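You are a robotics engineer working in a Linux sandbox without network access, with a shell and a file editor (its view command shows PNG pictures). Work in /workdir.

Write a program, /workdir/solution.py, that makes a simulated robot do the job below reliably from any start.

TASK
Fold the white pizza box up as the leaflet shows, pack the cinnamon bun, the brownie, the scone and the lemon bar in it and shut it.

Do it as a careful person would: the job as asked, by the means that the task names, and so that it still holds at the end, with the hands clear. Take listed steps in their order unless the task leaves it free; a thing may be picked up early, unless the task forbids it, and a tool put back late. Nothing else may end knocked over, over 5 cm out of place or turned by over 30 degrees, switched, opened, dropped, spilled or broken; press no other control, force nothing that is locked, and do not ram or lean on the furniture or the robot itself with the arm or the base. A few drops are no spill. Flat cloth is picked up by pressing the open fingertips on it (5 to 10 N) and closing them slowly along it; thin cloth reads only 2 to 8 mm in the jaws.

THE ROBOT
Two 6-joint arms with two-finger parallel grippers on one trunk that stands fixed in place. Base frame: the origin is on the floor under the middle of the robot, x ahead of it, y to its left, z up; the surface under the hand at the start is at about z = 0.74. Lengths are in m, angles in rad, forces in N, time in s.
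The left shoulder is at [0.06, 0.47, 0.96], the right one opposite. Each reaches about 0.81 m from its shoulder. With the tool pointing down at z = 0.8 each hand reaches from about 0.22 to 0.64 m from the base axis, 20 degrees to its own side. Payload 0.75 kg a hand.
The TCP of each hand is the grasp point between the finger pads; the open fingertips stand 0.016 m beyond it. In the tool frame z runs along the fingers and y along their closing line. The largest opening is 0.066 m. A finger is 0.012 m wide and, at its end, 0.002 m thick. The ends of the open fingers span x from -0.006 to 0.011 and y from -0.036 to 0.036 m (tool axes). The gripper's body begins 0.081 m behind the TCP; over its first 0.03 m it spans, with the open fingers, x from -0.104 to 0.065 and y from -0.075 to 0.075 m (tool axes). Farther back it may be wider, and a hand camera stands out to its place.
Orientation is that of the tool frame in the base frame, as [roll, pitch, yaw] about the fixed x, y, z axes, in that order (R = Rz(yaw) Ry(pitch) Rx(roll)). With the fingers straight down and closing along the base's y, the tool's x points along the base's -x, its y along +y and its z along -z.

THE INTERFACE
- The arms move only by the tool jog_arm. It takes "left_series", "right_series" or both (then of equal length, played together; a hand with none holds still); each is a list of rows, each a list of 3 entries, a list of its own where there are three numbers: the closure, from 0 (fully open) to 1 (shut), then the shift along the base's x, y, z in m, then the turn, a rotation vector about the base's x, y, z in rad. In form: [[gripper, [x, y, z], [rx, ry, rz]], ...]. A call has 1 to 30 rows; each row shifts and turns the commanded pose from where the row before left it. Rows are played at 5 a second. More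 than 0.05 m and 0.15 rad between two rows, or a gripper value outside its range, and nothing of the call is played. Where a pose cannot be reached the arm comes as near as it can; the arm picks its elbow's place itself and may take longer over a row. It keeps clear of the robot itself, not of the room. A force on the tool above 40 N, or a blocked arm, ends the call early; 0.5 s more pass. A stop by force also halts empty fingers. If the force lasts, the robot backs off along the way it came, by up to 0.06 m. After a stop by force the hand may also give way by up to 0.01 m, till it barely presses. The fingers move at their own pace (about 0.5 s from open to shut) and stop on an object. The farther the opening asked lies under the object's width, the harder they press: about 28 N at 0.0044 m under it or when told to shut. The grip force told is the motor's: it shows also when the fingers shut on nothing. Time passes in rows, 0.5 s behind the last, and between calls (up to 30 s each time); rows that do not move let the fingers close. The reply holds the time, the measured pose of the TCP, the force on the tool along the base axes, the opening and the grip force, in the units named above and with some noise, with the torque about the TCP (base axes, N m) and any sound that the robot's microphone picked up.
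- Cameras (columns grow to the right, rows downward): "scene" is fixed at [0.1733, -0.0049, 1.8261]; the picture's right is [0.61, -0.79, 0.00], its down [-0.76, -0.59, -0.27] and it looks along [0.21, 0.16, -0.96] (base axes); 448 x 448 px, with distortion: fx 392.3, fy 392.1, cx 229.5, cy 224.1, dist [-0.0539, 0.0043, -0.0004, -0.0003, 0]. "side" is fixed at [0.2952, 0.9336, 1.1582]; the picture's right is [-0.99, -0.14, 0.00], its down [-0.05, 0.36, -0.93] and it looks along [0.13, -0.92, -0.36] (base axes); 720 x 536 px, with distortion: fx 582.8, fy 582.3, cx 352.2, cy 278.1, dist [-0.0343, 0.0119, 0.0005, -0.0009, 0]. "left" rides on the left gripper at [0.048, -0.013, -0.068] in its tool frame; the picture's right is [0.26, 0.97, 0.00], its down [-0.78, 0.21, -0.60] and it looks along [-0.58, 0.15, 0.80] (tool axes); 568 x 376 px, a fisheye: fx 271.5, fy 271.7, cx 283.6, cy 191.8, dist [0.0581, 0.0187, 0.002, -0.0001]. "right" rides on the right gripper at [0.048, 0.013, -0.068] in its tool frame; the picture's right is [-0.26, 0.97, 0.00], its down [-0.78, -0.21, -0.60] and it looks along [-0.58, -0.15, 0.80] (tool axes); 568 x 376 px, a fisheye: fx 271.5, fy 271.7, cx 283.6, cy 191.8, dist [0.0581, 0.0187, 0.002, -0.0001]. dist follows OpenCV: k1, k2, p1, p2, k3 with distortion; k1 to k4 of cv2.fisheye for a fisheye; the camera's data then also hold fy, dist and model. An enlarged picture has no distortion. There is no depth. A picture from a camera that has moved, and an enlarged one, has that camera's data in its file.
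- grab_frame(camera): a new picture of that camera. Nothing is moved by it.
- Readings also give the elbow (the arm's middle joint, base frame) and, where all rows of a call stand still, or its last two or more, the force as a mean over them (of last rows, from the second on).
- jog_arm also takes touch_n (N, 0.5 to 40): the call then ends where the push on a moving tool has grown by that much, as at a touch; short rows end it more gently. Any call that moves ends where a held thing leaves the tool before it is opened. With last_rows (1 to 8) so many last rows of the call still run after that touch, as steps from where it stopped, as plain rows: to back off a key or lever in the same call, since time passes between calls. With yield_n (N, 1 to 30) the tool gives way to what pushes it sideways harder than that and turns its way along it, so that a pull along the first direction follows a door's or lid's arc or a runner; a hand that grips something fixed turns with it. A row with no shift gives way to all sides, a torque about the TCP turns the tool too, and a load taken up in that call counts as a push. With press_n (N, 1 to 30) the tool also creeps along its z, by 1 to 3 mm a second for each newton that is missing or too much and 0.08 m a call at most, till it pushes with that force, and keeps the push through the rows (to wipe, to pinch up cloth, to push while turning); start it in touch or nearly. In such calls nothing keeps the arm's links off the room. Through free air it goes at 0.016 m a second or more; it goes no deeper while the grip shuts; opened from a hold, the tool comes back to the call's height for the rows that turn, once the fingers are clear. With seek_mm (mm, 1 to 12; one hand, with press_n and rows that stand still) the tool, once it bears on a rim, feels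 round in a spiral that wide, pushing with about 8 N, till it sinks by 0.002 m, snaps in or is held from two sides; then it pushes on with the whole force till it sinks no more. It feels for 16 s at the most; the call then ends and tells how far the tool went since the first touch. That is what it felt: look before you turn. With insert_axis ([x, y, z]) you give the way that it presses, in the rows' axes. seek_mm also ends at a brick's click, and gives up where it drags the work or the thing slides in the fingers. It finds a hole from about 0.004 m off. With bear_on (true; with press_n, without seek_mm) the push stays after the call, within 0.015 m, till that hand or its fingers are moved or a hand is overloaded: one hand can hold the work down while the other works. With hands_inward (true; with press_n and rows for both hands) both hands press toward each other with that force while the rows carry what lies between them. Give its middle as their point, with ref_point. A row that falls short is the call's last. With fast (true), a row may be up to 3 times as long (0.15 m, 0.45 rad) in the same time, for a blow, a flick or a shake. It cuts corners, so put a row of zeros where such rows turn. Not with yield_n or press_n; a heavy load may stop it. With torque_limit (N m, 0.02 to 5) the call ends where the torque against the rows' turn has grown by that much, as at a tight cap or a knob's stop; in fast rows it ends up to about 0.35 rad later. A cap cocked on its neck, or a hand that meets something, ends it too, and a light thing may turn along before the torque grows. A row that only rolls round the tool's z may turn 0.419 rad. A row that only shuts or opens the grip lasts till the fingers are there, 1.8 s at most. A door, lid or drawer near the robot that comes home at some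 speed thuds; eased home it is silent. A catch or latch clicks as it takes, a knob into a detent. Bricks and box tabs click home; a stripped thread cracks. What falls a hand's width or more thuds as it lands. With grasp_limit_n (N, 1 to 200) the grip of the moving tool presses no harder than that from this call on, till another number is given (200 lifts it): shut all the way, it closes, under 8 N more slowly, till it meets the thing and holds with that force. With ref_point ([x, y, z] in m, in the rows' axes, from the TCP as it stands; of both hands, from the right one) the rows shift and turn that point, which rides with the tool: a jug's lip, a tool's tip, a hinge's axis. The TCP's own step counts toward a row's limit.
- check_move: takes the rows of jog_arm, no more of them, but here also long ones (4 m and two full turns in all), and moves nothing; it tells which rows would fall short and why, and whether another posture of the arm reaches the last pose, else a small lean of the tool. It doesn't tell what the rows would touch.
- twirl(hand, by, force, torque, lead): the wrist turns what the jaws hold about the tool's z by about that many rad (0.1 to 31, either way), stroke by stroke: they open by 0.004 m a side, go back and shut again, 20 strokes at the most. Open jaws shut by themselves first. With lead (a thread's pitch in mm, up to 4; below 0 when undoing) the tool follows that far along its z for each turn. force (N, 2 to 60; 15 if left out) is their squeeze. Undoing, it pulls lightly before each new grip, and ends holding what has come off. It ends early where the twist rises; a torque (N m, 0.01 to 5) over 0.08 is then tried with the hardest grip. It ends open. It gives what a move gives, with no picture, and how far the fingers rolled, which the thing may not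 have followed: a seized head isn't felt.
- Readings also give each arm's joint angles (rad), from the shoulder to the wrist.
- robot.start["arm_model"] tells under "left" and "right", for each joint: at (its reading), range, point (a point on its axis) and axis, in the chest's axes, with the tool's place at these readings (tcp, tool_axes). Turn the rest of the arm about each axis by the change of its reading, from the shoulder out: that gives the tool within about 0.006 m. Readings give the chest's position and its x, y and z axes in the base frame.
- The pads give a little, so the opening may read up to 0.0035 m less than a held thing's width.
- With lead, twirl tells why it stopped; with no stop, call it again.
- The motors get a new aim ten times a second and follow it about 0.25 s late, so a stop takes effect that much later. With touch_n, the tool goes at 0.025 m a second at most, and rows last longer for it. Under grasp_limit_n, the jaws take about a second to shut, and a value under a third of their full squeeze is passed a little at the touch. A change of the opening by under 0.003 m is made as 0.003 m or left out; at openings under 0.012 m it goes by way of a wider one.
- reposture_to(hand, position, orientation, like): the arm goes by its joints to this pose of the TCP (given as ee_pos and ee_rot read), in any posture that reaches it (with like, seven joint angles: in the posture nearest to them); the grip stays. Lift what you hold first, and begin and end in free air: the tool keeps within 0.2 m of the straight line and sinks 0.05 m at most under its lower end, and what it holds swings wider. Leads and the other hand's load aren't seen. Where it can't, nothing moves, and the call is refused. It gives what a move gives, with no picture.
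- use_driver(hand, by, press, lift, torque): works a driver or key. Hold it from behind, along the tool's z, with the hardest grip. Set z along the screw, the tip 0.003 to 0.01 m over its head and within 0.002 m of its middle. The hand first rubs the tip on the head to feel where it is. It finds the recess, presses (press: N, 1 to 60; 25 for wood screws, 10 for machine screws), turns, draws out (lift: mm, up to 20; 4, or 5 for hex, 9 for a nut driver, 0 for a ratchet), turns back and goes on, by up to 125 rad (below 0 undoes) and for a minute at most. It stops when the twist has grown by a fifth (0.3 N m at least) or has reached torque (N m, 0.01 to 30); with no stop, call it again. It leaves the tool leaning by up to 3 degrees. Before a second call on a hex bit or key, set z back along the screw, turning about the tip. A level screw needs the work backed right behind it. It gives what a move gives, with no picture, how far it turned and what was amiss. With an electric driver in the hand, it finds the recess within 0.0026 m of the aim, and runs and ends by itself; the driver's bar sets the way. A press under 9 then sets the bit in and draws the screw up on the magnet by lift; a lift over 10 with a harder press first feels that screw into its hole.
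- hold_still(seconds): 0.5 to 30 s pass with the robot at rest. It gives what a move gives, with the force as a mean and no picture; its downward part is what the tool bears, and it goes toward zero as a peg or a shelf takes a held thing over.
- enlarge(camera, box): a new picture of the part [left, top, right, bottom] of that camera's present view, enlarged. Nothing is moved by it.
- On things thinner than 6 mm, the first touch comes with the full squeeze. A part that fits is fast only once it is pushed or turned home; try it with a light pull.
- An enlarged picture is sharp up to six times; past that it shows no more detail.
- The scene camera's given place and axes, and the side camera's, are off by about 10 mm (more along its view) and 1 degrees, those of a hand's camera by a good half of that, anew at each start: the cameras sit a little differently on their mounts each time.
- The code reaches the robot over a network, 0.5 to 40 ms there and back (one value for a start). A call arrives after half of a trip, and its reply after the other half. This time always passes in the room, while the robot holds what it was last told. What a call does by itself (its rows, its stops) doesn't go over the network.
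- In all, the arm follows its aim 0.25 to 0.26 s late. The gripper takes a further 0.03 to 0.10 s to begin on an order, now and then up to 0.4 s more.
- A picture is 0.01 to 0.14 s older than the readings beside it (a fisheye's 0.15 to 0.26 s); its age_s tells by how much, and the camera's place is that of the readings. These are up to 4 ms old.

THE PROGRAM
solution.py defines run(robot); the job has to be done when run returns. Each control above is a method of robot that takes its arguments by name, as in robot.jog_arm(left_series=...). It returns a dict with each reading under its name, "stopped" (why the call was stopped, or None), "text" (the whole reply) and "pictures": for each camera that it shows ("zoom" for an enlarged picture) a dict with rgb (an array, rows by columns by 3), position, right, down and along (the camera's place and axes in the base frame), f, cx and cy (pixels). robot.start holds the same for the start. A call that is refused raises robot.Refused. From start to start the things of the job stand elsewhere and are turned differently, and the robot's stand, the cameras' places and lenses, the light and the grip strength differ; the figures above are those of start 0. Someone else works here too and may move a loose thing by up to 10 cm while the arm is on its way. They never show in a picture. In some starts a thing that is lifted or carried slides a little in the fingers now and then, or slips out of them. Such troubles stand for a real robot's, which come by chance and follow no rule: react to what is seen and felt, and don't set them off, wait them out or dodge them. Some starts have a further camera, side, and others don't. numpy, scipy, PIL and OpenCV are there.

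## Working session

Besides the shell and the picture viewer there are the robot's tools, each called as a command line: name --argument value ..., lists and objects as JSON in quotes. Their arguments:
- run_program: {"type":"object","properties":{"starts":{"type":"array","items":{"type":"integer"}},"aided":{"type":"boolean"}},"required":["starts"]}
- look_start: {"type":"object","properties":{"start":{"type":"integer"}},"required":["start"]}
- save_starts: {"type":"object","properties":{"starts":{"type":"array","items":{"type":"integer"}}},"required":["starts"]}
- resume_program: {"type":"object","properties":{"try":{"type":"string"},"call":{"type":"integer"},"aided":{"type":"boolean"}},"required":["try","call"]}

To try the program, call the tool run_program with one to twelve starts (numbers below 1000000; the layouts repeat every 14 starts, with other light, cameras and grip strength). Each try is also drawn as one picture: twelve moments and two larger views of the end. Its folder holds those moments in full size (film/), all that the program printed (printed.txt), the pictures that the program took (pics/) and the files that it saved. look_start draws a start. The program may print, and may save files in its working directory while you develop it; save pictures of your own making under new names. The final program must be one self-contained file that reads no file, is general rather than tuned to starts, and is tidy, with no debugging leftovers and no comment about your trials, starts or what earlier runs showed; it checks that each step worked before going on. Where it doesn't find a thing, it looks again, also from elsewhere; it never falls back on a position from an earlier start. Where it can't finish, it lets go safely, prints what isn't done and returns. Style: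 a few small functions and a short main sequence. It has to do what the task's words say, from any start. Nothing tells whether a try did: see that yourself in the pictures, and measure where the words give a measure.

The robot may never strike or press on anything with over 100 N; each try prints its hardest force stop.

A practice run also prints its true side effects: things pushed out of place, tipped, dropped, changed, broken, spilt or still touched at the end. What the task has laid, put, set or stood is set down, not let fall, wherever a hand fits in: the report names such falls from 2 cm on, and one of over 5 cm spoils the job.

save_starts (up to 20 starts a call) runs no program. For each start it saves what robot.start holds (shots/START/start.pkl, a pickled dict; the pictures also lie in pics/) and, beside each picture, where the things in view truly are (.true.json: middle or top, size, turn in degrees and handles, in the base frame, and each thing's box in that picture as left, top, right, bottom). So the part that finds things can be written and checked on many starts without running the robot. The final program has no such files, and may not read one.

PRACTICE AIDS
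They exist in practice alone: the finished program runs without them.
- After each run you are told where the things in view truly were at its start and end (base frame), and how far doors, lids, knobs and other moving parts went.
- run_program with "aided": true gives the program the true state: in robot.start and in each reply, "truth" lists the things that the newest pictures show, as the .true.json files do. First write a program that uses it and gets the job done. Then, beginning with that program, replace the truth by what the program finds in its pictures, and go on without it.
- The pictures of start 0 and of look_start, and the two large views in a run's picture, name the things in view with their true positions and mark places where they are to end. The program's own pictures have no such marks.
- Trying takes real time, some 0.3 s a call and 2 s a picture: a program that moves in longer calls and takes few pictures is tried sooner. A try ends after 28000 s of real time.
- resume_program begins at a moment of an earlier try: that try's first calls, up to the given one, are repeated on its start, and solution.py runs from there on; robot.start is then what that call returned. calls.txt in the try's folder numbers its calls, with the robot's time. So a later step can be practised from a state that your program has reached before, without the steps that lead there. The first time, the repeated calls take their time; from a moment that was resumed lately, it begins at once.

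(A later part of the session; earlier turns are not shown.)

```bash
cd /workdir; ls; ls dev runs; cat dev/lib1.py; cat solution.py
```

```text
dev
pics
runs
shots
solution.py
start0
tmp
dev:
__pycache__
an1.py
an2.py
an3.py
an4.py
an5.py
blank.py
cam.py
geom0.py
geom1.py
kin.py
lib0.py
lib1.py
mont.py
trueposes.npy

runs:
002_start1
003_start1
004_start1
005_start1
006_start1
007_start1
import numpy as np, cv2, pickle, time
from kin import *
from cam import *
np.set_printoptions(linewidth=200,suppress=True,precision=1)
H=('left','right')
FRIC=np.array([3,14,11,4,3,7])*1e-3; SAG=np.array([0,2.7,2.5,15,11,0])*1e-3
CAL1={'left':([-19.2,10.6,-9.9,66.1,-52.0,-25.4],[-11.5,-3.7,-1.2,1.9,-5.9,-0.8]),'right':([-19.3,5.2,1.8,49.3,22.8,-8.5],[3.6,-0.8,-4.3,2.7,-12.2,-0.8])}
def grav(h,q):
    p,R,P,A=chain(h,q); e,w=P[2],P[3]; t=np.zeros(6)
    for c,u,m in zip([(SH[h]+e)/2,(e+w)/2,w+R[:,2]*0.1-R[:,0]*0.02],[2,4,6],[0.8,0.9,0.85]): t[:u]+=np.cross(A[:u],c-P[:u])[:,2]*m*9.81
    return t
def tipof(op,side=0): return np.array([0.004,side*op/2,0.016])
def fingers(op):
    P=[]
    for s in (1,-1):
        for z,x0,x1,y0,y1 in ((0.016,-0.0015,0.0095,0,0.0015),(-0.035,-0.012,0.026,0.005,0.023),(-0.055,-0.016,0.033,0.007,0.028)):
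            P+=[[x,s*(op/2+y),z] for x in (x0,x1) for y in (y0,y1)]
    return np.array(P)
class Arm:
    def __init__(s,h,r):
        s.h=h; s.off=np.array(CAL1[h][0])/1e3; s.base=np.array(CAL1[h][1])/1e3
        s.q=joints(r,h); s.des=s.q.copy(); s.cmd=pose(r,h); s.dir=np.zeros(6); s.op=r[h+'_opening']; s.bias=np.zeros(6)
    def true(s,q=None):
        p,R=fk(s.h,(s.q if q is None else q)+s.off); B=rv(s.base[3:])
        return SH[s.h]+B@(p-SH[s.h])+s.base[:3],B@R
    def solve(s,P,R):
        B=rv(s.base[3:]); q=ik(s.h,SH[s.h]+B.T@(P-s.base[:3]-SH[s.h]),B.T@R)
        if q is None: raise Exception('unreachable %s %s'%(s.h,P))
        q=q-s.off
        if (q<LO).any() or (q>HI).any(): raise Exception('limit %s %s'%(s.h,q))
        return q
    def rows(s,Q,ops):
        out=[]; prev=s.des
        for q,op in zip(Q,ops):
            s.dir=np.clip(s.dir+(q-prev)/0.001,-1,1); prev=q
            p,R=fk(s.h,q+FRIC*s.dir+SAG*grav(s.h,q)+s.bias)
            d=p-s.cmd[0]; t=lg(R@s.cmd[1].T); n=int(max(np.linalg.norm(d)/0.049,np.linalg.norm(t)/0.147))+1
            out+=[[float(np.clip(1-op/0.066,0,1)),(d/n).tolist(),(t/n).tolist()]]*n
            s.cmd=(p,R)
        s.des=prev; s.op=ops[-1]
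        return out
    def line(s,way,v,w):
        p,R=s.true(s.des); op=s.op; Q=[];O=[]
        for P,S,o in way:
            t=lg(S@R.T); n=max(1,int(np.ceil(max(np.linalg.norm(P-p)/(v*0.2),np.linalg.norm(t)/(w*0.2),abs(o-op)/0.025)-1e-6)))
            for u in np.arange(1,n+1)/n: Q.append(s.solve(p+u*(P-p),rv(u*t)@R)); O.append(op+u*(o-op))
            p,R,op=P,S,o
        return s.rows(Q,O)
    def swing(s,P,R,op):
        q=s.solve(P,R); d=q-s.des; n=int(max(np.abs(d).max()/0.11,np.linalg.norm(P-s.true(s.des)[0])/0.035))+2
        return s.rows([s.des+u*d for u in np.arange(1,n+1)/n],[op]*n)
class Bot:
    def __init__(s,robot,resume=None):
        s.r=robot; s.last=robot.start; s.log=[]; s.n=0; s.calls=0
        s.a={h:Arm(h,s.last) for h in H}; s.L,s.R=s.a['left'],s.a['right']
        if resume:
            s.a,s.fixed=pickle.load(open(resume,'rb')); s.L,s.R=s.a['left'],s.a['right']
        else: s.fixed={c:robot.start['pictures'][c] for c in ('scene','side')}
    def mark(s,name): pickle.dump((s.a,s.fixed),open(name+'.state','wb')); print('MARK',name,'call',s.calls)
    def note(s,r,tag=''):
        s.last=r; s.calls+=1
        for h,a in s.a.items(): a.q=joints(r,h)
        s.log.append(dict(tag=tag,cmd={h:a.cmd for h,a in s.a.items()},des={h:a.des for h,a in s.a.items()},dir={h:a.dir for h,a in s.a.items()},r={k:v for k,v in r.items() if k!='pictures'}))
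        for l in r['text'].split('\n'):
            if not l.startswith(('clock','left_','right_','chest','left joints','right joints')): print('  >>',l)
    def sync(s,h,q):
        a=s.a[h]; p,R=fk(h,q)
        r=s.r.reposture_to(hand=h,position=p.tolist(),orientation=Rot.from_matrix(R).as_euler('xyz').tolist(),like=np.insert(q*SG[h],2,0).tolist())
        a.cmd=(p,R); s.note(r,'sync'); a.des=a.q.copy()
    def play(s,kw={},tag='',**rows):
        n=max(map(len,rows.values()))
        for h in rows: rows[h]+=[[rows[h][-1][0],[0,0,0],[0,0,0]]]*(n-len(rows[h]))
        for i in range(0,n,30):
            r=s.r.jog_arm(**{h+'_series':x[i:i+30] for h,x in rows.items()},**kw); s.note(r,tag)
            if r['stopped']: print('STOP',r['stopped']); break
        return r
    def go(s,v=0.1,w=0.6,kw={},tag='',**ways): return s.play(kw,tag,**{h:s.a[h].line(x,v,w) for h,x in ways.items()})
    def swing(s,**ways): return s.play({},'swing',**{h:s.a[h].swing(*x) for h,x in ways.items()})
    def show(s,h,t='',side=0):
        r=s.last; a=s.a[h]; p,R=a.true(); P,S=a.true(a.des); k=tipof(a.op,side)
        print(t,h[0],r['clock'],'tip',(p+R@k-[0.3897,0.0061,0.74])*1000,'low %.1f'%((p[2]+(fingers(a.op)@R[2]).min()-0.74)*1000),'err',(p+R@k-P-S@k)*1000,'eq',((a.q-a.des)*1000).round().astype(int),'F',r[h+'_contact_force'],'op',r[h+'_opening'])
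    def pic(s,cam,name=None,box=None):
        r=s.r.enlarge(camera=cam,box=[int(b) for b in box]) if box is not None else s.r.grab_frame(camera=cam)
        p=r['pictures']['zoom' if box is not None else cam]; s.calls+=1
        s.n+=1; name=name or '%03d_%s'%(s.n,cam)
        cv2.imwrite('z'+name+'.png',p['rgb'][:,:,::-1])
        pickle.dump((p,s.log[-1] if s.log else None,r.get('truth')),open(name+'.pkl','wb'))
        s.truth=r.get('truth')
        if s.truth:
            print('   T%d'%s.n,' '.join('%s=%d'%(''.join(w[0] for w in t['name'].split()[3:]),t['now']) if 'now' in t else 'BOX%s,%d,%d'%(t['centre'],t['yaw'],t['tilt']) for t in s.truth if t['name'].startswith('white') and 'inside' not in t['name']))
        return p,r
    def zoom(s,cam,X,size,name=None):
        p=s.fixed[cam]; hh,ww=p['rgb'].shape[:2]
        u,v=project(p,X); a=size*p['f']/np.linalg.norm(np.array(X)-p['position'])/2; b=a*hh/ww
        u=np.clip(u,a,ww-a); v=np.clip(v,b,hh-b)
        return s.pic(cam,name,[u-a,v-b,u+a,v+b])
    def save(s): pickle.dump(s.log,open('log.pkl','wb'))
    def park(s):
        for h in H: s.sync(h,np.array([0.5*(1 if h=='right' else -1),-0.1,1.7,0,1.3,0]))
O=np.array([0.3897,0.0061,0.74])
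def at(X,lean,close,op=0.0,side=0,low=False):
    """fingertip at X (mm, box frame); lean: tool's pointing angle towards +X,+Y in degrees; close: tool y"""
    z=unit([np.tan(np.radians(lean[0])),np.tan(np.radians(lean[1])),-1]); R=toolR(z,np.array(close,float))
    P=O+np.array(X)/1000-R@tipof(op,side)
    if low: P[2]=O[2]+X[2]/1000-(fingers(op)@R[2]).min()
    return P,R,op
def boxat(b):
    t=[t for t in b.truth if t['name']=='white pizza box'][0]
    return (np.array(t['centre'])-O)[:2]*1000
import sys; sys.path.append('/workdir/dev')
from lib1 import *
def run(robot):
    b=Bot(robot); b.park()
    op=0.066
    hl=lambda x,z:at([x,45,z],(0,-15),[-1,0,0],op,0,True)
    f=lambda x,z,t=10:at([x,-50,z],(t,22),[-1,0,0],op,1,True)
    b.swing(left=hl(0,40))
    b.go(left=[hl(0,10),hl(0,-2)],v=0.05); b.show('left')
    b.go(left=[hl(0,-6)],v=0.05); b.show('left')
    b.go(left=[hl(-40,-6)],v=0.04); b.show('left')
    b.go(left=[hl(-40,-12)],v=0.04); b.show('left')
    look=lambda:b.zoom('side',O+[-0.12,-0.03,0.025],0.2)
    look(); x0=boxat(b)[0]
    b.swing(right=f(x0-140,40))
    b.go(right=[f(x0-140,-12),f(x0-120,-12)],v=0.05); b.show('right','',1); look()
    def to(th,r=42):
        t=np.radians(th)
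        return f(x0-76.6-r*np.cos(t),r*np.sin(t)-3)
    last=-10
    for top in (15,30,60,90,110,130):
        ths=np.linspace(max(0,last-40),top,6)
        b.go(right=[to(t) for t in ths],v=0.04); b.show('right','th%d'%top,1); look()
        b.go(right=[to(t) for t in np.linspace(top,max(-10,top-60),4)],v=0.04); b.show('right','back',1); look()
        last=top
    robot.hold_still(seconds=10); look(); b.show('left')
    b.save()
```

```bash
cd /workdir; cat dev/kin.py dev/cam.py dev/blank.py dev/mont.py
```

```text
import numpy as np
from scipy.spatial.transform import Rotation as Rot
SH={'left':np.array([0.06,0.47,0.96]),'right':np.array([0.06,-0.47,0.96])}
SG={'left':np.array([-1,1,1,-1,1,-1.]),'right':np.ones(6)}
L1=np.hypot(0.05955,0.3); A1=np.arctan2(0.05955,0.3); L2=0.3; L3=0.1997
LO=np.array([-3.05,-1.815,0.035,-3.05,-1.83,-3.05]); HI=np.array([3.05,1.2217,3.1,3.05,2.199,3.05])
RT=np.array([[0,0,1],[0,1,0],[-1,0,0.]])
def rx(a): c,s=np.cos(a),np.sin(a); return np.array([[1,0,0],[0,c,-s],[0,s,c]])
def ry(a): c,s=np.cos(a),np.sin(a); return np.array([[c,0,s],[0,1,0],[-s,0,c]])
def rz(a): c,s=np.cos(a),np.sin(a); return np.array([[c,-s,0],[s,c,0],[0,0,1]])
def rv(v): return Rot.from_rotvec(v).as_matrix()
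def lg(R): return Rot.from_matrix(R).as_rotvec()
def unit(v): v=np.asarray(v,float); return v/np.linalg.norm(v)
def joints(r,h): return np.array(r[h+'_joint angles'])[[0,1,3,4,5,6]]*SG[h]
def pose(r,h): return np.array(r[h+'_ee_pos']),Rot.from_euler('xyz',r[h+'_ee_rot']).as_matrix()
def chain(h,q):
    R0=rz(q[0]); e=SH[h]+R0@ry(q[1]+A1)@[0,0,L1]
    R2=R0@ry(q[1]+q[2]-np.pi/2); w=e+R2[:,0]*L2
    R3=R2@rx(q[3]); R4=R3@ry(q[4]); R=R4@rx(q[5])@RT
    p=w+R[:,2]*L3
    return p,R,np.array([SH[h],SH[h],e,w,w,w]),np.array([[0,0,1],R0[:,1],R0[:,1],R2[:,0],R3[:,1],R4[:,0]])
def fk(h,q): return chain(h,q)[:2]
def jac(h,q):
    p,R,P,A=chain(h,q); return np.vstack([np.cross(A,p-P).T,A.T])
def ik(h,p,R,near=None):
    w=p-R[:,2]*L3-SH[h]; d=np.linalg.norm(w)
    if d>L1+L2-1e-6: return None
    q0=np.arctan2(w[1],w[0]); r=np.hypot(w[0],w[1])
    up=np.arctan2(r,w[2])-np.arccos((L1**2+d*d-L2**2)/(2*L1*d))
    q1=up-A1; q2=np.pi-np.arccos((L1**2+L2**2-d*d)/(2*L1*L2))+A1
    M=(rz(q0)@ry(q1+q2-np.pi/2)).T@R@RT.T
    q4=np.arccos(np.clip(M[0,0],-1,1)); q3=np.arctan2(M[1,0],-M[2,0]); q5=np.arctan2(M[0,1],M[0,2])
    return np.array([q0,q1,q2,q3,q4,q5])
def toolR(z,y):
    z=unit(z); y=unit(y-z*np.dot(y,z)); return np.c_[np.cross(y,z),y,z]
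import numpy as np, cv2
def project(p, X):
    """world points -> pixels for a picture dict"""
    X=np.asarray(X,float)
    d=X-p['position']
    c=np.stack([d@p['right'],d@p['down'],d@p['along']],-1)
    return cam_project(p,c)
def cam_project(p,c):
    x,y,z=c[...,0],c[...,1],c[...,2]
    fy=p.get('fy',p['f']); m=p.get('model'); k=p.get('dist')
    if m=='fisheye':
        r=np.hypot(x,y)+1e-12; t=np.arctan2(r,z)
        td=t*(1+k[0]*t**2+k[1]*t**4+k[2]*t**6+k[3]*t**8)
        a,b=x/r*td,y/r*td
    else:
        a,b=x/z,y/z
        if k is not None:
            r2=a*a+b*b; g=1+k[0]*r2+k[1]*r2**2+k[4]*r2**3
            a,b=a*g+2*k[2]*a*b+k[3]*(r2+2*a*a), b*g+k[2]*(r2+2*b*b)+2*k[3]*a*b
    return np.stack([p['cx']+p['f']*a,p['cy']+fy*b],-1)
def topview(p,z,x0,x1,y0,y1,res):
    xs=np.arange(x1,x0,-res); ys=np.arange(y1,y0,-res)
    X,Y=np.meshgrid(xs,ys,indexing='ij')
    uv=project(p,np.stack([X,Y,np.full_like(X,z)],-1)).astype('f4')
    return cv2.remap(np.ascontiguousarray(p['rgb']),uv[...,0],uv[...,1],cv2.INTER_CUBIC)
def cam_rays(p,uv):
    uv=np.asarray(uv,float); k=p.get('dist')
    a=(uv[...,0]-p['cx'])/p['f']; b=(uv[...,1]-p['cy'])/p.get('fy',p['f'])
    if p.get('model')=='fisheye':
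        td=np.hypot(a,b)+1e-12; t=td.copy()
        for _ in range(20): t=td/(1+k[0]*t**2+k[1]*t**4+k[2]*t**6+k[3]*t**8)
        return np.stack([a/td*np.sin(t),b/td*np.sin(t),np.cos(t)],-1)
    x,y=a,b
    if k is not None:
        for _ in range(10):
            r2=x*x+y*y; g=1+k[0]*r2+k[1]*r2**2; x,y=a/g,b/g
    return np.stack([x,y,np.ones_like(x)],-1)
import numpy as np, cv2
from cam import *
from kin import *
HALF=np.array([(0,187.2),(24,187.2),(27,190.3),(57,190.3),(60,187.2),(70.8,187.2),(73.9,142),(73.9,132.6),(78.1,132.6),(78.1,81.6),(79.6,81.6),(79.6,136.9),(115.6,136.9),(125.9,117),(125.9,78.3),(127.7,78.3),(127.7,-78.3),(125.6,-78.3),(125.6,-116.5),(115.4,-136.4),(79.8,-136.4),(79.8,-81.6),(76.6,-81.6),(76.6,-132.5),(72.6,-132.5),(72.6,-138.2),(80,-140),(88.5,-145.5),(96,-153.7),(105.5,-167.5),(114.8,-185.7),(114.8,-260.2),(72.6,-277),(72.6,-284),(66.8,-284.5),(55,-325.8),(0,-325.8)])/1000
SLOT=np.array([(23.7,71.7),(23.7,76),(60.2,76),(60.2,71.7),(23.7,71.7)])/1000
def edge_points(step=0.004,minlen=0.008):
    P=[];N=[];ID=[]
    for k,(poly,sg) in enumerate(((HALF,1),(SLOT,-1))):
        for i,(a,b) in enumerate(zip(poly[:-1],poly[1:])):
            L=np.linalg.norm(b-a)
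            if L<minlen: continue
            if k==0 and i in (8,10,20,22): continue
            t=(b-a)/L; n=sg*np.array([-t[1],t[0]])
            m=max(1,int((L-0.003)/step))
            for u in (np.arange(m)+0.5)/m:
                p=a+t*(0.0015+u*(L-0.003))
                for s in (1,-1): P.append([s*p[0],p[1],0.003]); N.append([s*n[0],n[1],0]); ID.append(100*k+i)
    return np.array(P),np.array(N),np.array(ID)
def sample(im,uv):
    sh=uv.shape[:-1]; uv=uv.reshape(-1,sh[-1],2).astype('f4')
    return cv2.remap(im,uv[...,0],uv[...,1],cv2.INTER_LINEAR,borderValue=np.nan).reshape(sh+im.shape[2:])
def find_edges(blue,uv,n,reach):
    """bright -> darker step along n"""
    s=np.arange(-reach-3,reach+3.01,0.5)
    v=sample(blue,uv[:,None]+s[None,:,None]*n[:,None])
    g=v[:,:-2]-v[:,2:]; s=s[1:-1]
    g=np.nan_to_num(g)
    sc=g*np.exp(-0.5*(s/(reach*1.0))**2); sc[:,:5]=0; sc[:,-5:]=0
    k=np.clip(sc.argmax(1),5,len(s)-6); i=np.arange(len(k))
    a,b,c=g[i,k-1],g[i,k],g[i,k+1]
    off=s[k]+0.5*np.clip(0.5*(a-c)/(a-2*b+c-1e-6),-1,1)
    inner=v[i,k+1-5]; outer=v[i,k+1+5]
    return off,np.nan_to_num(inner),np.nan_to_num(outer),b
import sys,glob,cv2,numpy as np
fs=sorted(glob.glob(sys.argv[1]+'/z*.png')); cols=int(sys.argv[2]); w=int(sys.argv[3])
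if len(sys.argv)>4: fs=[fs[i] for i in eval(sys.argv[4]) if i<len(fs)]
ims=[]
for f in fs:
    im=cv2.imread(f); k=min(w/im.shape[1],w*0.75/im.shape[0]); im=cv2.resize(im,None,fx=k,fy=k,interpolation=cv2.INTER_AREA)
    c=np.zeros((int(w*0.75)+1,w+1,3),'u1'); c[:im.shape[0],:im.shape[1]]=im
    cv2.putText(c,f.split('/')[-1][1:-4],(3,14),0,0.5,(0,0,255),1); ims.append(c)
ims+=[ims[0]*0]*(-len(ims)%cols)
cv2.imwrite('/workdir/tmp/m.png',np.vstack([np.hstack(ims[i:i+cols]) for i in range(0,len(ims),cols)]))
```

View /workdir/start0/pics/000_side.png

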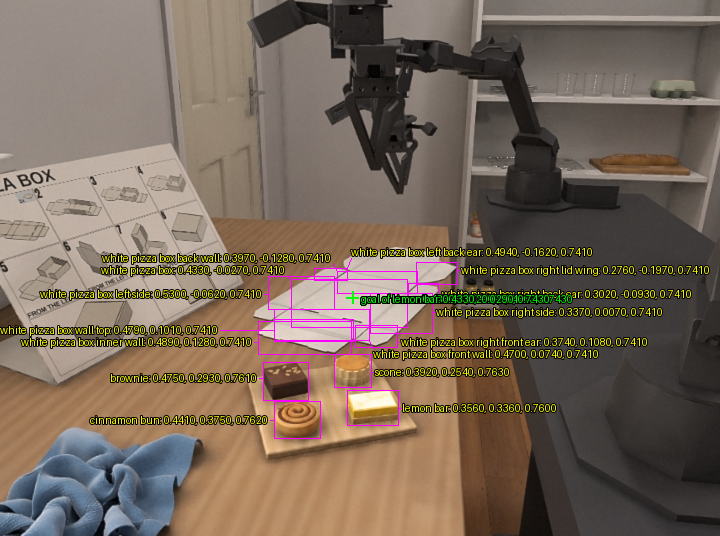

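```bash
cd /workdir; ls runs/007_start1 runs/007_start1/film pics shots/1; cat runs/007_start1/printed.txt | head -60; cat dev/an3.py dev/an4.py
```

```text
pics:

runs/007_start1:
001_side.pkl
002_side.pkl
003_side.pkl
004_side.pkl
005_side.pkl
006_side.pkl
007_side.pkl
008_side.pkl
009_side.pkl
010_side.pkl
011_side.pkl
012_side.pkl
013_side.pkl
014_side.pkl
015_side.pkl
calls.txt
film
film.png
log.pkl
pics
printed.txt
solution.py
z001_side.png
z002_side.png
z003_side.png
z004_side.png
z005_side.png
z006_side.png
z007_side.png
z008_side.png
z009_side.png
z010_side.png
z011_side.png
z012_side.png
z013_side.png
z014_side.png
z015_side.png

runs/007_start1/film:
00_0s.png
01_8s.png
02_8s.png
03_15s.png
04_21s.png
05_21s.png
06_27s.png
07_27s.png
08_35s.png
09_48s.png
10_48s.png
11_48s.png

shots/1:
pics
start.pkl
 l 9.0 tip [-1.9 44.6  3.2] low 1.7 err [-1.9 -0.4  3.8] eq [ -1 -10   5  -6   6   9] F [-4.6, 5.4, 8.9] op 0.0658
 l 9.7 tip [-0.3 43.   3.3] low 1.7 err [-0.3 -2.   7.9] eq [ -1 -16   3  -5   7   7] F [-7.0, 7.0, 11.6] op 0.066
 l 11.2 tip [-32.   45.2   4. ] low 2.0 err [8.  0.2 8.5] eq [ 12 -16   1  -2  -6  -2] F [5.4, -3.3, 1.5] op 0.0658
 l 12.0 tip [-32.   44.1   4.1] low 2.1 err [ 8.  -0.9 14.7] eq [ 12 -28  -2  -2   8   5] F [-5.4, 10.8, 21.2] op 0.066
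   T1 BOX[0.37, 0.005, 0.741],-176,0 fw=0 wt=0 rfe=0 rs=0 iw=0 lfe=0 ls=0 bw=0 rbe=0 lbe=0
  >> right hand out of reach, approached as far as the arm can: row 3 (row 3: the arm would meet the robot's body; short by 0.006 m and 0.0 rad)
 r 16.0 tip [-161.   -52.2   20. ] low 17.7 err [-21.3  -2.2  29.7] eq [  46 -100   47  -99   55  139] F [0.4, 0.0, 0.4] op 0.066
   T2 BOX[0.37, 0.005, 0.741],-176,0 fw=0 rs=0 rbe=0 wt=0 rfe=0 iw=0 lfe=0 ls=0 bw=0 rlw=0
th15 r 18.0 tip [-162.4  -53.4   38.5] low 36.2 err [-25.6  -3.4  28.3] eq [ 51 -99  46 -69  63 116] F [0.0, -0.1, -3.8] op 0.066
   T3 BOX[0.37, 0.005, 0.741],-176,0 fw=0 rs=0 wt=0 rbe=0 rfe=0 iw=0 lfe=0 ls=0 bw=0 rlw=0
  >> right hand out of reach, approached as far as the arm can: row 3 (row 3: the arm would meet the robot's body; short by 0.004 m and 0.0 rad)
back r 19.1 tip [-164.4  -57.9   27.8] low 25.6 err [-26.8  -7.9  35.8] eq [  51 -129   68  -97   73  137] F [-0.1, 1.2, 2.5] op 0.066
   T4 BOX[0.37, 0.005, 0.741],-176,0 fw=0 rbe=0 rs=0 wt=0 rfe=0 iw=0 lfe=0 ls=0 bw=0 rlw=0
  >> right hand out of reach, approached as far as the arm can: row 1 (row 1: the arm would meet the robot's body; short by 0.015 m and 0.0 rad)
th30 r 19.9 tip [-164.4  -57.9   27.8] low 25.6 err [-31.8  -7.9   7.5] eq [ 63 -62  76 -72  -3 120] F [0.4, 1.4, 0.2] op 0.066
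   T5 BOX[0.37, 0.005, 0.741],-176,0 fw=0 rbe=0 rs=0 wt=0 rfe=0 iw=0 lfe=0 ls=0 bw=0 rlw=0
  >> right hand out of reach, approached as far as the arm can: row 2 (row 2: the arm would meet the robot's body; short by 0.027 m and 0.052 rad)
back r 20.8 tip [-164.4  -57.9   27.8] low 25.6 err [-26.8  -7.9  35.8] eq [  51 -129   68  -97   73  137] F [0.2, 1.0, 1.7] op 0.066
   T6 BOX[0.37, 0.004, 0.741],-176,0 fw=0 rbe=0 rs=0 wt=0 rfe=0 iw=0 lfe=0 ls=0 bw=0 rlw=0
  >> right hand out of reach, approached as far as the arm can: row 1 (row 1: the arm would meet the robot's body; short by 0.015 m and 0.0 rad)
th60 r 21.5 tip [-164.8  -58.7   27.3] low 25.1 err [-47.5  -8.7  -8.4] eq [ 96 -42 115 -86 -61 162] F [0.5, 0.3, 0.6] op 0.066
   T7 BOX[0.37, 0.004, 0.741],-176,0 fw=0 rbe=0 rs=0 wt=0 rfe=0 iw=0 lfe=0 ls=0 bw=0 rlw=0
  >> right hand out of reach, approached as far as the arm can: row 2 (row 2: the arm would meet the robot's body; short by 0.03 m and 0.052 rad)
back r 22.5 tip [-164.8  -58.7   27.3] low 25.1 err [-26.5  -8.7  28. ] eq [  50 -109   67  -84   56  122] F [0.2, 0.8, 1.6] op 0.066
   T8 BOX[0.37, 0.004, 0.741],-176,0 fw=0 rbe=0 rs=0 wt=0 rfe=0 iw=0 lfe=0 ls=0 bw=0 rlw=0
th90 r 25.4 tip [-121.5  -56.1   69.5] low 67.3 err [-25.2  -6.1  28.3] eq [  42 -103   58  -46   51   81] F [-3.4, -4.4, 0.1] op 0.066
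   T9 BOX[0.37, 0.004, 0.741],-176,0 fw=0 wt=0 rfe=0 rs=0 rbe=0 iw=0 lfe=0 ls=0 bw=0 rlw=0
back r 27.4 tip [-159.5  -58.    48.1] low 45.9 err [-26.8  -8.   27.8] eq [  52 -107   60  -79   60  119] F [0.4, 0.8, 1.5] op 0.066
   T10 BOX[0.37, 0.004, 0.741],-176,0 fw=0 wt=0 rs=0 rbe=0 rfe=0 iw=0 lfe=0 ls=0 bw=0 rlw=0
th110 r 30.3 tip [-107.4  -56.3   67.9] low 65.6 err [-25.4  -6.3  29.1] eq [  39 -105   61  -41   52   75] F [-4.2, -3.9, 0.6] op 0.066
   T11 BOX[0.37, 0.004, 0.741],-176,0 fw=0 wt=0 rfe=0 rs=0 iw=0 rbe=0 bw=0 lfe=0 ls=0 rlw=0
back r 32.3 tip [-148.4  -56.3   61.8] low 59.6 err [-25.1  -6.3  30.4] eq [  46 -108   53  -61   63  102] F [0.9, -0.2, 2.3] op 0.066
   T12 BOX[0.37, 0.004, 0.741],-176,0 fw=0 wt=0 rs=0 rbe=0 rfe=0 iw=0 lfe=0 ls=0 bw=0 rlw=0
th130 r 35.2 tip [-96.6 -57.1  60.8] low 58.6 err [-27.3  -7.1  29.4] eq [  44 -111   72  -60   46   92] F [-2.9, -4.6, 2.5] op 0.066
   T13 BOX[0.37, 0.004, 0.741],-176,0 fw=0 wt=0 rfe=0 rs=0 rbe=0 bw=0 iw=0 lfe=0 ls=0 lbe=0
back r 37.3 tip [-135.   -57.3   69.7] low 67.5 err [-24.3  -7.3  31. ] eq [  45 -109   52  -73   68  106] F [2.4, 5.2, -1.7] op 0.066
   T14 BOX[0.37, 0.004, 0.741],-176,0 fw=0 wt=0 rs=0 rbe=0 rfe=0 iw=0 lfe=0 ls=0 bw=0 rlw=0
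   T15 BOX[0.37, 0.003, 0.741],-176,0 fw=0 wt=0 rfe=0 rs=0 rbe=0 iw=0 lfe=0 ls=0 bw=0 rlw=0
 l 37.3 tip [-31.2  42.7   3.5] low 1.4 err [ 8.8 -2.3 14. ] eq [ 12 -23  -9  -4   9  10] F [-3.3, 8.1, 18.9] op 0.066
import sys; sys.path.append('dev')
from blank import *
import pickle,glob
from scipy.optimize import least_squares
np.set_printoptions(linewidth=200,suppress=True,precision=1)
bp=np.load('dev/trueposes.npy')[1]
P,N,ID=edge_points(); Rb=rz(bp[2]); W=P@Rb.T+[bp[0],bp[1],0.74]; NW=N@Rb.T
def fit(p):
    blue=cv2.GaussianBlur(p['rgb'][...,2].astype('f4'),(0,0),0.7)
    C0=np.c_[p['right'],p['down'],p['along']]; C0=Rot.from_matrix(C0).as_matrix()
    pr=lambda x,X: cam_project(p,(X-p['position']-x[:3])@(rv(x[3:])@C0))
    white=np.percentile(blue,90)
    best=None
    # coarse search over rotation
    S=[]
    bl=cv2.GaussianBlur(np.clip((blue/white-0.6)*4,0,1),(0,0),2.5)
    for a in np.arange(-8,8.1,1):
        for b in np.arange(-8,8.1,1):
          for c in (-4,0,4):
            x=np.r_[0,0,0,C0@np.radians([a,b,c])]
            u=pr(x,W[::3]);n=pr(x,W[::3]+NW[::3]*1e-3)-u; n/=np.linalg.norm(n,axis=1)[:,None]
            v=sample(bl,np.stack([u-5*n,u+5*n],1)); S.append((np.nansum(v[:,0]-v[:,1]),x))
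    x=max(S,key=lambda s:s[0])[1]
    for reach in (14,10,6,4,3,2):
        Wv=W.copy(); side=np.sum((p['position']+x[:3]-W)*NW,1)>0
        u=pr(x,Wv);n=pr(x,Wv+NW*1e-3)-u; t=pr(x,Wv+np.cross(NW,[0,0,1])*1e-3)-u
        n2=np.c_[-t[:,1],t[:,0]]; n2*=np.sign(np.sum(n*n2,1))[:,None]; n=n2/np.linalg.norm(n2,axis=1)[:,None]
        off,inner,outer,g=find_edges(blue,u,n,reach)
        ok=(inner>0.7*white)&(inner-outer>0.12*white)&(outer>0.2*white)
        tgt=u+n*off[:,None]
        o=least_squares(lambda x:np.r_[np.sum((pr(x,Wv[ok])-tgt[ok])*n[ok],1),x[:3]*30,x[3:]*3],x,loss='cauchy',f_scale=reach/5)
        x=o.x
    r=o.fun[:-6]
    im=cv2.resize(p['rgb'][:,:,::-1],None,fx=2,fy=2)
    for q,k in zip(pr(x,W),ok):
        if np.abs(q).max()<2000: cv2.circle(im,(int(q[0]*2+.5),int(q[1]*2+.5)),1,(0,0,255) if k else (255,0,0),-1)
    return x,C0,ok.sum(),np.median(np.abs(r)),im,ID[ok],r
out=[];ims=[]
for f in sorted(glob.glob('runs/004_start1/0*_[lr]*.pkl')):
    p,e,_=pickle.load(open(f,'rb')); h='left' if 'left' in f else 'right'
    x,C0,n,r,im,ids,rs=fit(p); tp,R=pose(e['r'],h); tip=tp+0.016*R[:,2]
    dt=x[:3]+(rv(x[3:])-np.eye(3))@(tip-p['position'])
    print(f[-14:],n,'%.2f'%r,'dcam',x[:3]*1000,'rot',np.degrees(x[3:]),'rot tool',np.degrees(R.T@x[3:]),'dtip',dt*1000,'mount',R.T@(p['position']-tp)*1000)
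    out.append((h,e['r'],p['position']+x[:3],rv(x[3:])@C0,n,r,{k:v for k,v in p.items() if k!='rgb'})); ims.append(cv2.resize(im,None,fx=0.7,fy=0.7,interpolation=cv2.INTER_AREA))
pickle.dump(out,open('tmp/cal.pkl','wb'))
cv2.imwrite('tmp/m2.png',np.vstack([np.hstack(ims[0:2]),np.hstack(ims[18:20])]))
import sys; sys.path.append('dev')
from kin import *
import pickle
from scipy.optimize import least_squares
np.set_printoptions(linewidth=200,suppress=True,precision=1)
C=pickle.load(open(sys.argv[1] if len(sys.argv)>1 else 'tmp/cal.pkl','rb'))
def grav(h,q):
    p,R,P,A=chain(h,q); e,w=P[2],P[3]
    pts=[(SH[h]+e)/2,(e+w)/2,w+R[:,2]*0.1-R[:,0]*0.02]; up=[2,4,6]; ms=[0.8,0.9,0.85]
    t=np.zeros(6)
    for c,u,m in zip(pts,up,ms): t[:u]-=np.cross(A[:u],c-P[:u])[:,2]*m*9.81
    return t
for h in SH:
    s=1 if h=='right' else -1
    mp=np.array([0.048,0.013*s,-0.068]); 
    D=[c for c in C if c[0]==h and c[5]<0.3]
    MR=Rot.from_matrix([pose(c[1],h)[1].T@np.c_[c[6]['right'],c[6]['down'],c[6]['along']] for c in D]).mean().as_matrix()
    print(h,np.round(MR.T,4).tolist())
    Q=[ik(h,c[6]['position']-np.c_[c[6]['right'],c[6]['down'],c[6]['along']]@MR.T@mp,Rot.from_matrix(np.c_[c[6]['right'],c[6]['down'],c[6]['along']]@MR.T).as_matrix()) for c in D]
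    print('mount',np.mean([fk(h,joints(c[1],h))[1].T@(c[6]['position']-fk(h,joints(c[1],h))[0]) for c in D],0)*1000)
    G=[grav(h,q) for q in Q]
    def res(x,use):
        x=x*use; r=[]
        for c,q,g in zip(D,Q,G):
            p,R=fk(h,q+x[:6]+x[12:18]*g+x[18:24]*np.tanh(g/0.03)+x[30:36]*q)
            p=SH[h]+rv(x[27:30])@(p-SH[h])+x[24:27]; R=rv(x[27:30])@R
            cp=p+R@(mp+x[6:9]); cR=R@rv(x[9:12])@MR
            d=lg(c[3]@cR.T)
            r.append(np.r_[c[2]-cp+np.cross(d,p-cp),d*0.1])
        return np.array(r)
    for name,idx in (('off+mount',range(12)),('+grav',range(18)),('+backlash',[*range(12),*range(18,24)]),('+base',[*range(12),*range(24,30)]),('+gain',[*range(12),*range(30,36)]),('grav+base',[*range(18),*range(24,30)]),('all',range(36))):
        use=np.zeros(36); use[list(idx)]=1
        o=least_squares(lambda x:np.r_[res(x,use).ravel(),x*np.r_[[0.01]*6,[0.1]*3,[0.05]*3,[0.02]*12,[0.05]*12]],np.zeros(36))
        r=res(o.x,use)*1000
        print(name,'rms',np.sqrt((r**2).mean(0)),[ (o.x[i:i+6]*1000).round(1).tolist() for i in range(0,36,6) if use[i]])
        if name=='+grav': print(np.c_[r,np.array(Q)])
```

```bash
cd /workdir; cat runs/006_start1/solution.py; cut -c1-170 runs/006_start1/printed.txt | head -40; cat runs/006_start1/calls.txt | head
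```

```text
import sys; sys.path.append('/workdir/dev')
from lib1 import *
def run(robot):
    b=Bot(robot); b.park()
    hl=lambda z:at([30,60,z],(15,-20),[-1,1.5,0],0,0,True)
    op=0.066
    f=lambda x,z,t=10:at([x,-60,z],(t,10),[-1,0,0],op,1,True)
    b.swing(left=hl(40),right=f(-140,40))
    b.go(left=[hl(10),hl(-8)],right=[f(-134,10)],v=0.05); b.show('left')
    b.pic('right')
    for z in (0,-3,-6,-9):
        b.go(right=[f(-134,z)],v=0.05); b.show('right','z%d'%z,1)
    look=lambda:b.zoom('side',O+[-0.1,-0.03,0.025],0.14)
    look(); b.pic('right')
    for x in (-128,-125,-122,-119,-116):
        b.go(right=[f(x,-7)],v=0.05); b.show('right','x%d'%x,1)
    look(); b.pic('right')
    for th,r in ((5,40),(10,40),(20,40),(35,38),(50,38),(70,38),(90,38)):
        t=np.radians(th)
        b.go(right=[f(-74.6-r*np.cos(t),r*np.sin(t)-6)],v=0.04); b.show('right','th%d'%th,1); look()
    b.go(right=[f(-120,40),f(-120,70)],v=0.05); look()
    robot.hold_still(seconds=5); look(); b.show('left')
    b.save()
 l 7.4 tip [34.7 56.8  1.9] low 1.1 err [ 4.7 -3.2  9.2] eq [  2 -13  -6   2  -1   4] F [-6.0, 5.4, 7.9] op 0.0
   T1 BOX[0.393, 0.002, 0.741],180,0 fw=0 rbe=0 rs=0 wt=0 lfe=0 iw=0 ls=0 bw=0 rfe=0 rlw=0
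z0 r 8.1 tip [-134.1  -58.8    1.1] low -0.1 err [-0.1  1.2 -0.1] eq [ 3  2 -4 -6  1  2] F [-1.5, -1.9, 1.9] op 0.066
z-3 r 8.8 tip [-133.6  -56.9   -0.7] low -2.0 err [0.4 3.1 1.1] eq [ 3  0 -4 -3 -6  0] F [0.0, -0.9, 1.3] op 0.066
z-6 r 9.6 tip [-133.9  -57.2   -2.5] low -3.7 err [0.1 2.8 2.3] eq [ 3 -3 -4 -2 -1  0] F [-0.7, -3.9, 5.2] op 0.066
z-9 r 10.3 tip [-133.9  -57.2   -2.5] low -3.7 err [0.1 2.8 5.3] eq [  3 -10  -4   0   6  -2] F [-3.7, -7.4, 11.0] op 0.066
   T2 BOX[0.393, 0.002, 0.741],179,0 fw=0 rbe=0 rs=0 wt=0 lfe=0 iw=0 ls=0 bw=0 rfe=0 rlw=0
   T3 BOX[0.393, 0.002, 0.741],179,0 fw=0 rbe=0 rs=0 wt=0 lfe=0 iw=0 ls=0 bw=0 rfe=0 rlw=0
x-128 r 11.0 tip [-133.4  -57.4   -2.5] low -3.7 err [-5.4  2.6  3.3] eq [13 -8  2 -1  6  6] F [-7.2, -9.2, 10.7] op 0.066
x-125 r 11.7 tip [-132.8  -57.3   -2.1] low -3.2 err [-7.8  2.7  3.7] eq [ 17 -10   1   3  12   2] F [-8.7, -9.7, 10.4] op 0.066
x-122 r 12.4 tip [-132.8  -57.1   -2.2] low -3.3 err [-10.8   2.9   3.6] eq [ 24 -11   4   2  13   3] F [-8.7, -10.8, 11.7] op 0.066
x-119 r 13.2 tip [-133.1  -57.2   -2.6] low -3.7 err [-14.1   2.8   3.2] eq [ 30 -11   5   3  18  -2] F [-10.2, -12.8, 14.4] op 0.066
x-116 r 13.9 tip [-132.7  -56.5   -2.4] low -3.5 err [-16.7   3.5   3.4] eq [ 35 -12   7   5  18  -2] F [-11.5, -12.6, 14.3] op 0.066
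   T4 BOX[0.393, 0.002, 0.741],179,0 fw=0 rs=0 rbe=0 wt=0 lfe=0 iw=0 ls=0 bw=0 rfe=0 rlw=0
   T5 BOX[0.393, 0.002, 0.741],179,0 fw=0 rs=0 rbe=0 wt=0 lfe=0 iw=0 ls=0 bw=0 rfe=0 rlw=0
th5 r 14.6 tip [-116.9  -57.6    0.3] low -0.9 err [-2.5  2.4  1.6] eq [ 5 -2 -4  9  4 -7] F [-2.3, -0.9, -3.3] op 0.066
   T6 BOX[0.397, 0.0, 0.741],-178,0 fw=0 rs=0 rbe=0 wt=0 lfe=0 iw=0 ls=0 bw=0 rfe=0 rlw=0
th10 r 15.4 tip [-113.5  -57.5    3.9] low 2.7 err [0.5 2.5 1.8] eq [ 0  0 -7  7  2 -9] F [-0.5, -1.0, -3.0] op 0.066
   T7 BOX[0.397, 0.0, 0.741],-178,0 fw=0 rs=0 rbe=0 wt=0 lfe=0 iw=0 ls=0 bw=0 rfe=0 rlw=0
th20 r 16.1 tip [-112.6  -58.1   10.3] low 9.0 err [-0.5  1.9  1.4] eq [  1  -1  -3   8   0 -11] F [-1.1, -1.2, -2.9] op 0.066
   T8 BOX[0.397, 0.0, 0.741],-178,0 fw=0 rs=0 rbe=0 wt=0 lfe=0 iw=0 ls=0 bw=0 rfe=0 rlw=0
th35 r 17.1 tip [-106.7  -57.2   18.7] low 17.5 err [-1.   2.8  1.7] eq [  2  -1  -5  11   0 -14] F [-0.2, 0.2, -4.3] op 0.066
   T9 BOX[0.397, 0.0, 0.741],-178,0 fw=0 rs=0 rbe=0 wt=0 lfe=0 iw=0 ls=0 bw=0 rfe=0 rlw=0
th50 r 18.0 tip [-101.1  -57.7   25.9] low 24.7 err [-2.   2.3  1.6] eq [ 6 -4  2 -1 -6  1] F [-0.2, 0.0, -4.1] op 0.066
   T10 BOX[0.397, 0.0, 0.741],-178,0 fw=0 rs=0 wt=0 rbe=0 lfe=0 iw=0 ls=0 bw=0 rfe=0 rlw=0
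th70 r 18.9 tip [-87.1 -57.3  35.1] low 33.9 err [0.5 2.7 4.2] eq [ 3 -7 -4 -6  1  8] F [-2.0, -4.4, 0.4] op 0.066
   T11 BOX[0.397, 0.0, 0.741],-178,0 fw=0 wt=0 rs=0 lfe=0 rbe=0 iw=0 ls=0 bw=0 rfe=0 rlw=0
th90 r 19.9 tip [-74.7 -59.2  33.6] low 32.3 err [-0.1  0.8  0.4] eq [ 2 -1  1 -3 -4  5] F [-4.2, -5.5, 1.3] op 0.066
   T12 BOX[0.397, 0.0, 0.741],-178,0 fw=0 wt=0 lfe=0 rs=0 rbe=0 bw=0 iw=0 ls=0 rfe=0 rlw=0
   T13 BOX[0.397, 0.0, 0.741],-178,0 fw=0 wt=0 lfe=0 iw=0 ls=0 rs=0 rbe=0 rfe=0 bw=0 rlw=0
   T14 BOX[0.397, 0.0, 0.741],-178,0 fw=0 wt=0 lfe=0 iw=0 ls=0 rs=0 rbe=0 rfe=0 bw=0 lbe=0
 l 22.0 tip [36.6 55.4  2.3] low 1.5 err [ 6.6 -4.6  9.6] eq [  2 -10 -12   6  -4   2] F [-2.0, 3.9, 8.1] op 0.0
1 1.3 s reposture_to
2 2.8 s reposture_to
3 5.9 s jog_arm
4 7.4 s jog_arm
5 7.4 s grab_frame
6 8.1 s jog_arm
7 8.8 s jog_arm
8 9.6 s jog_arm
9 10.3 s jog_arm
10 10.3 s enlarge
```

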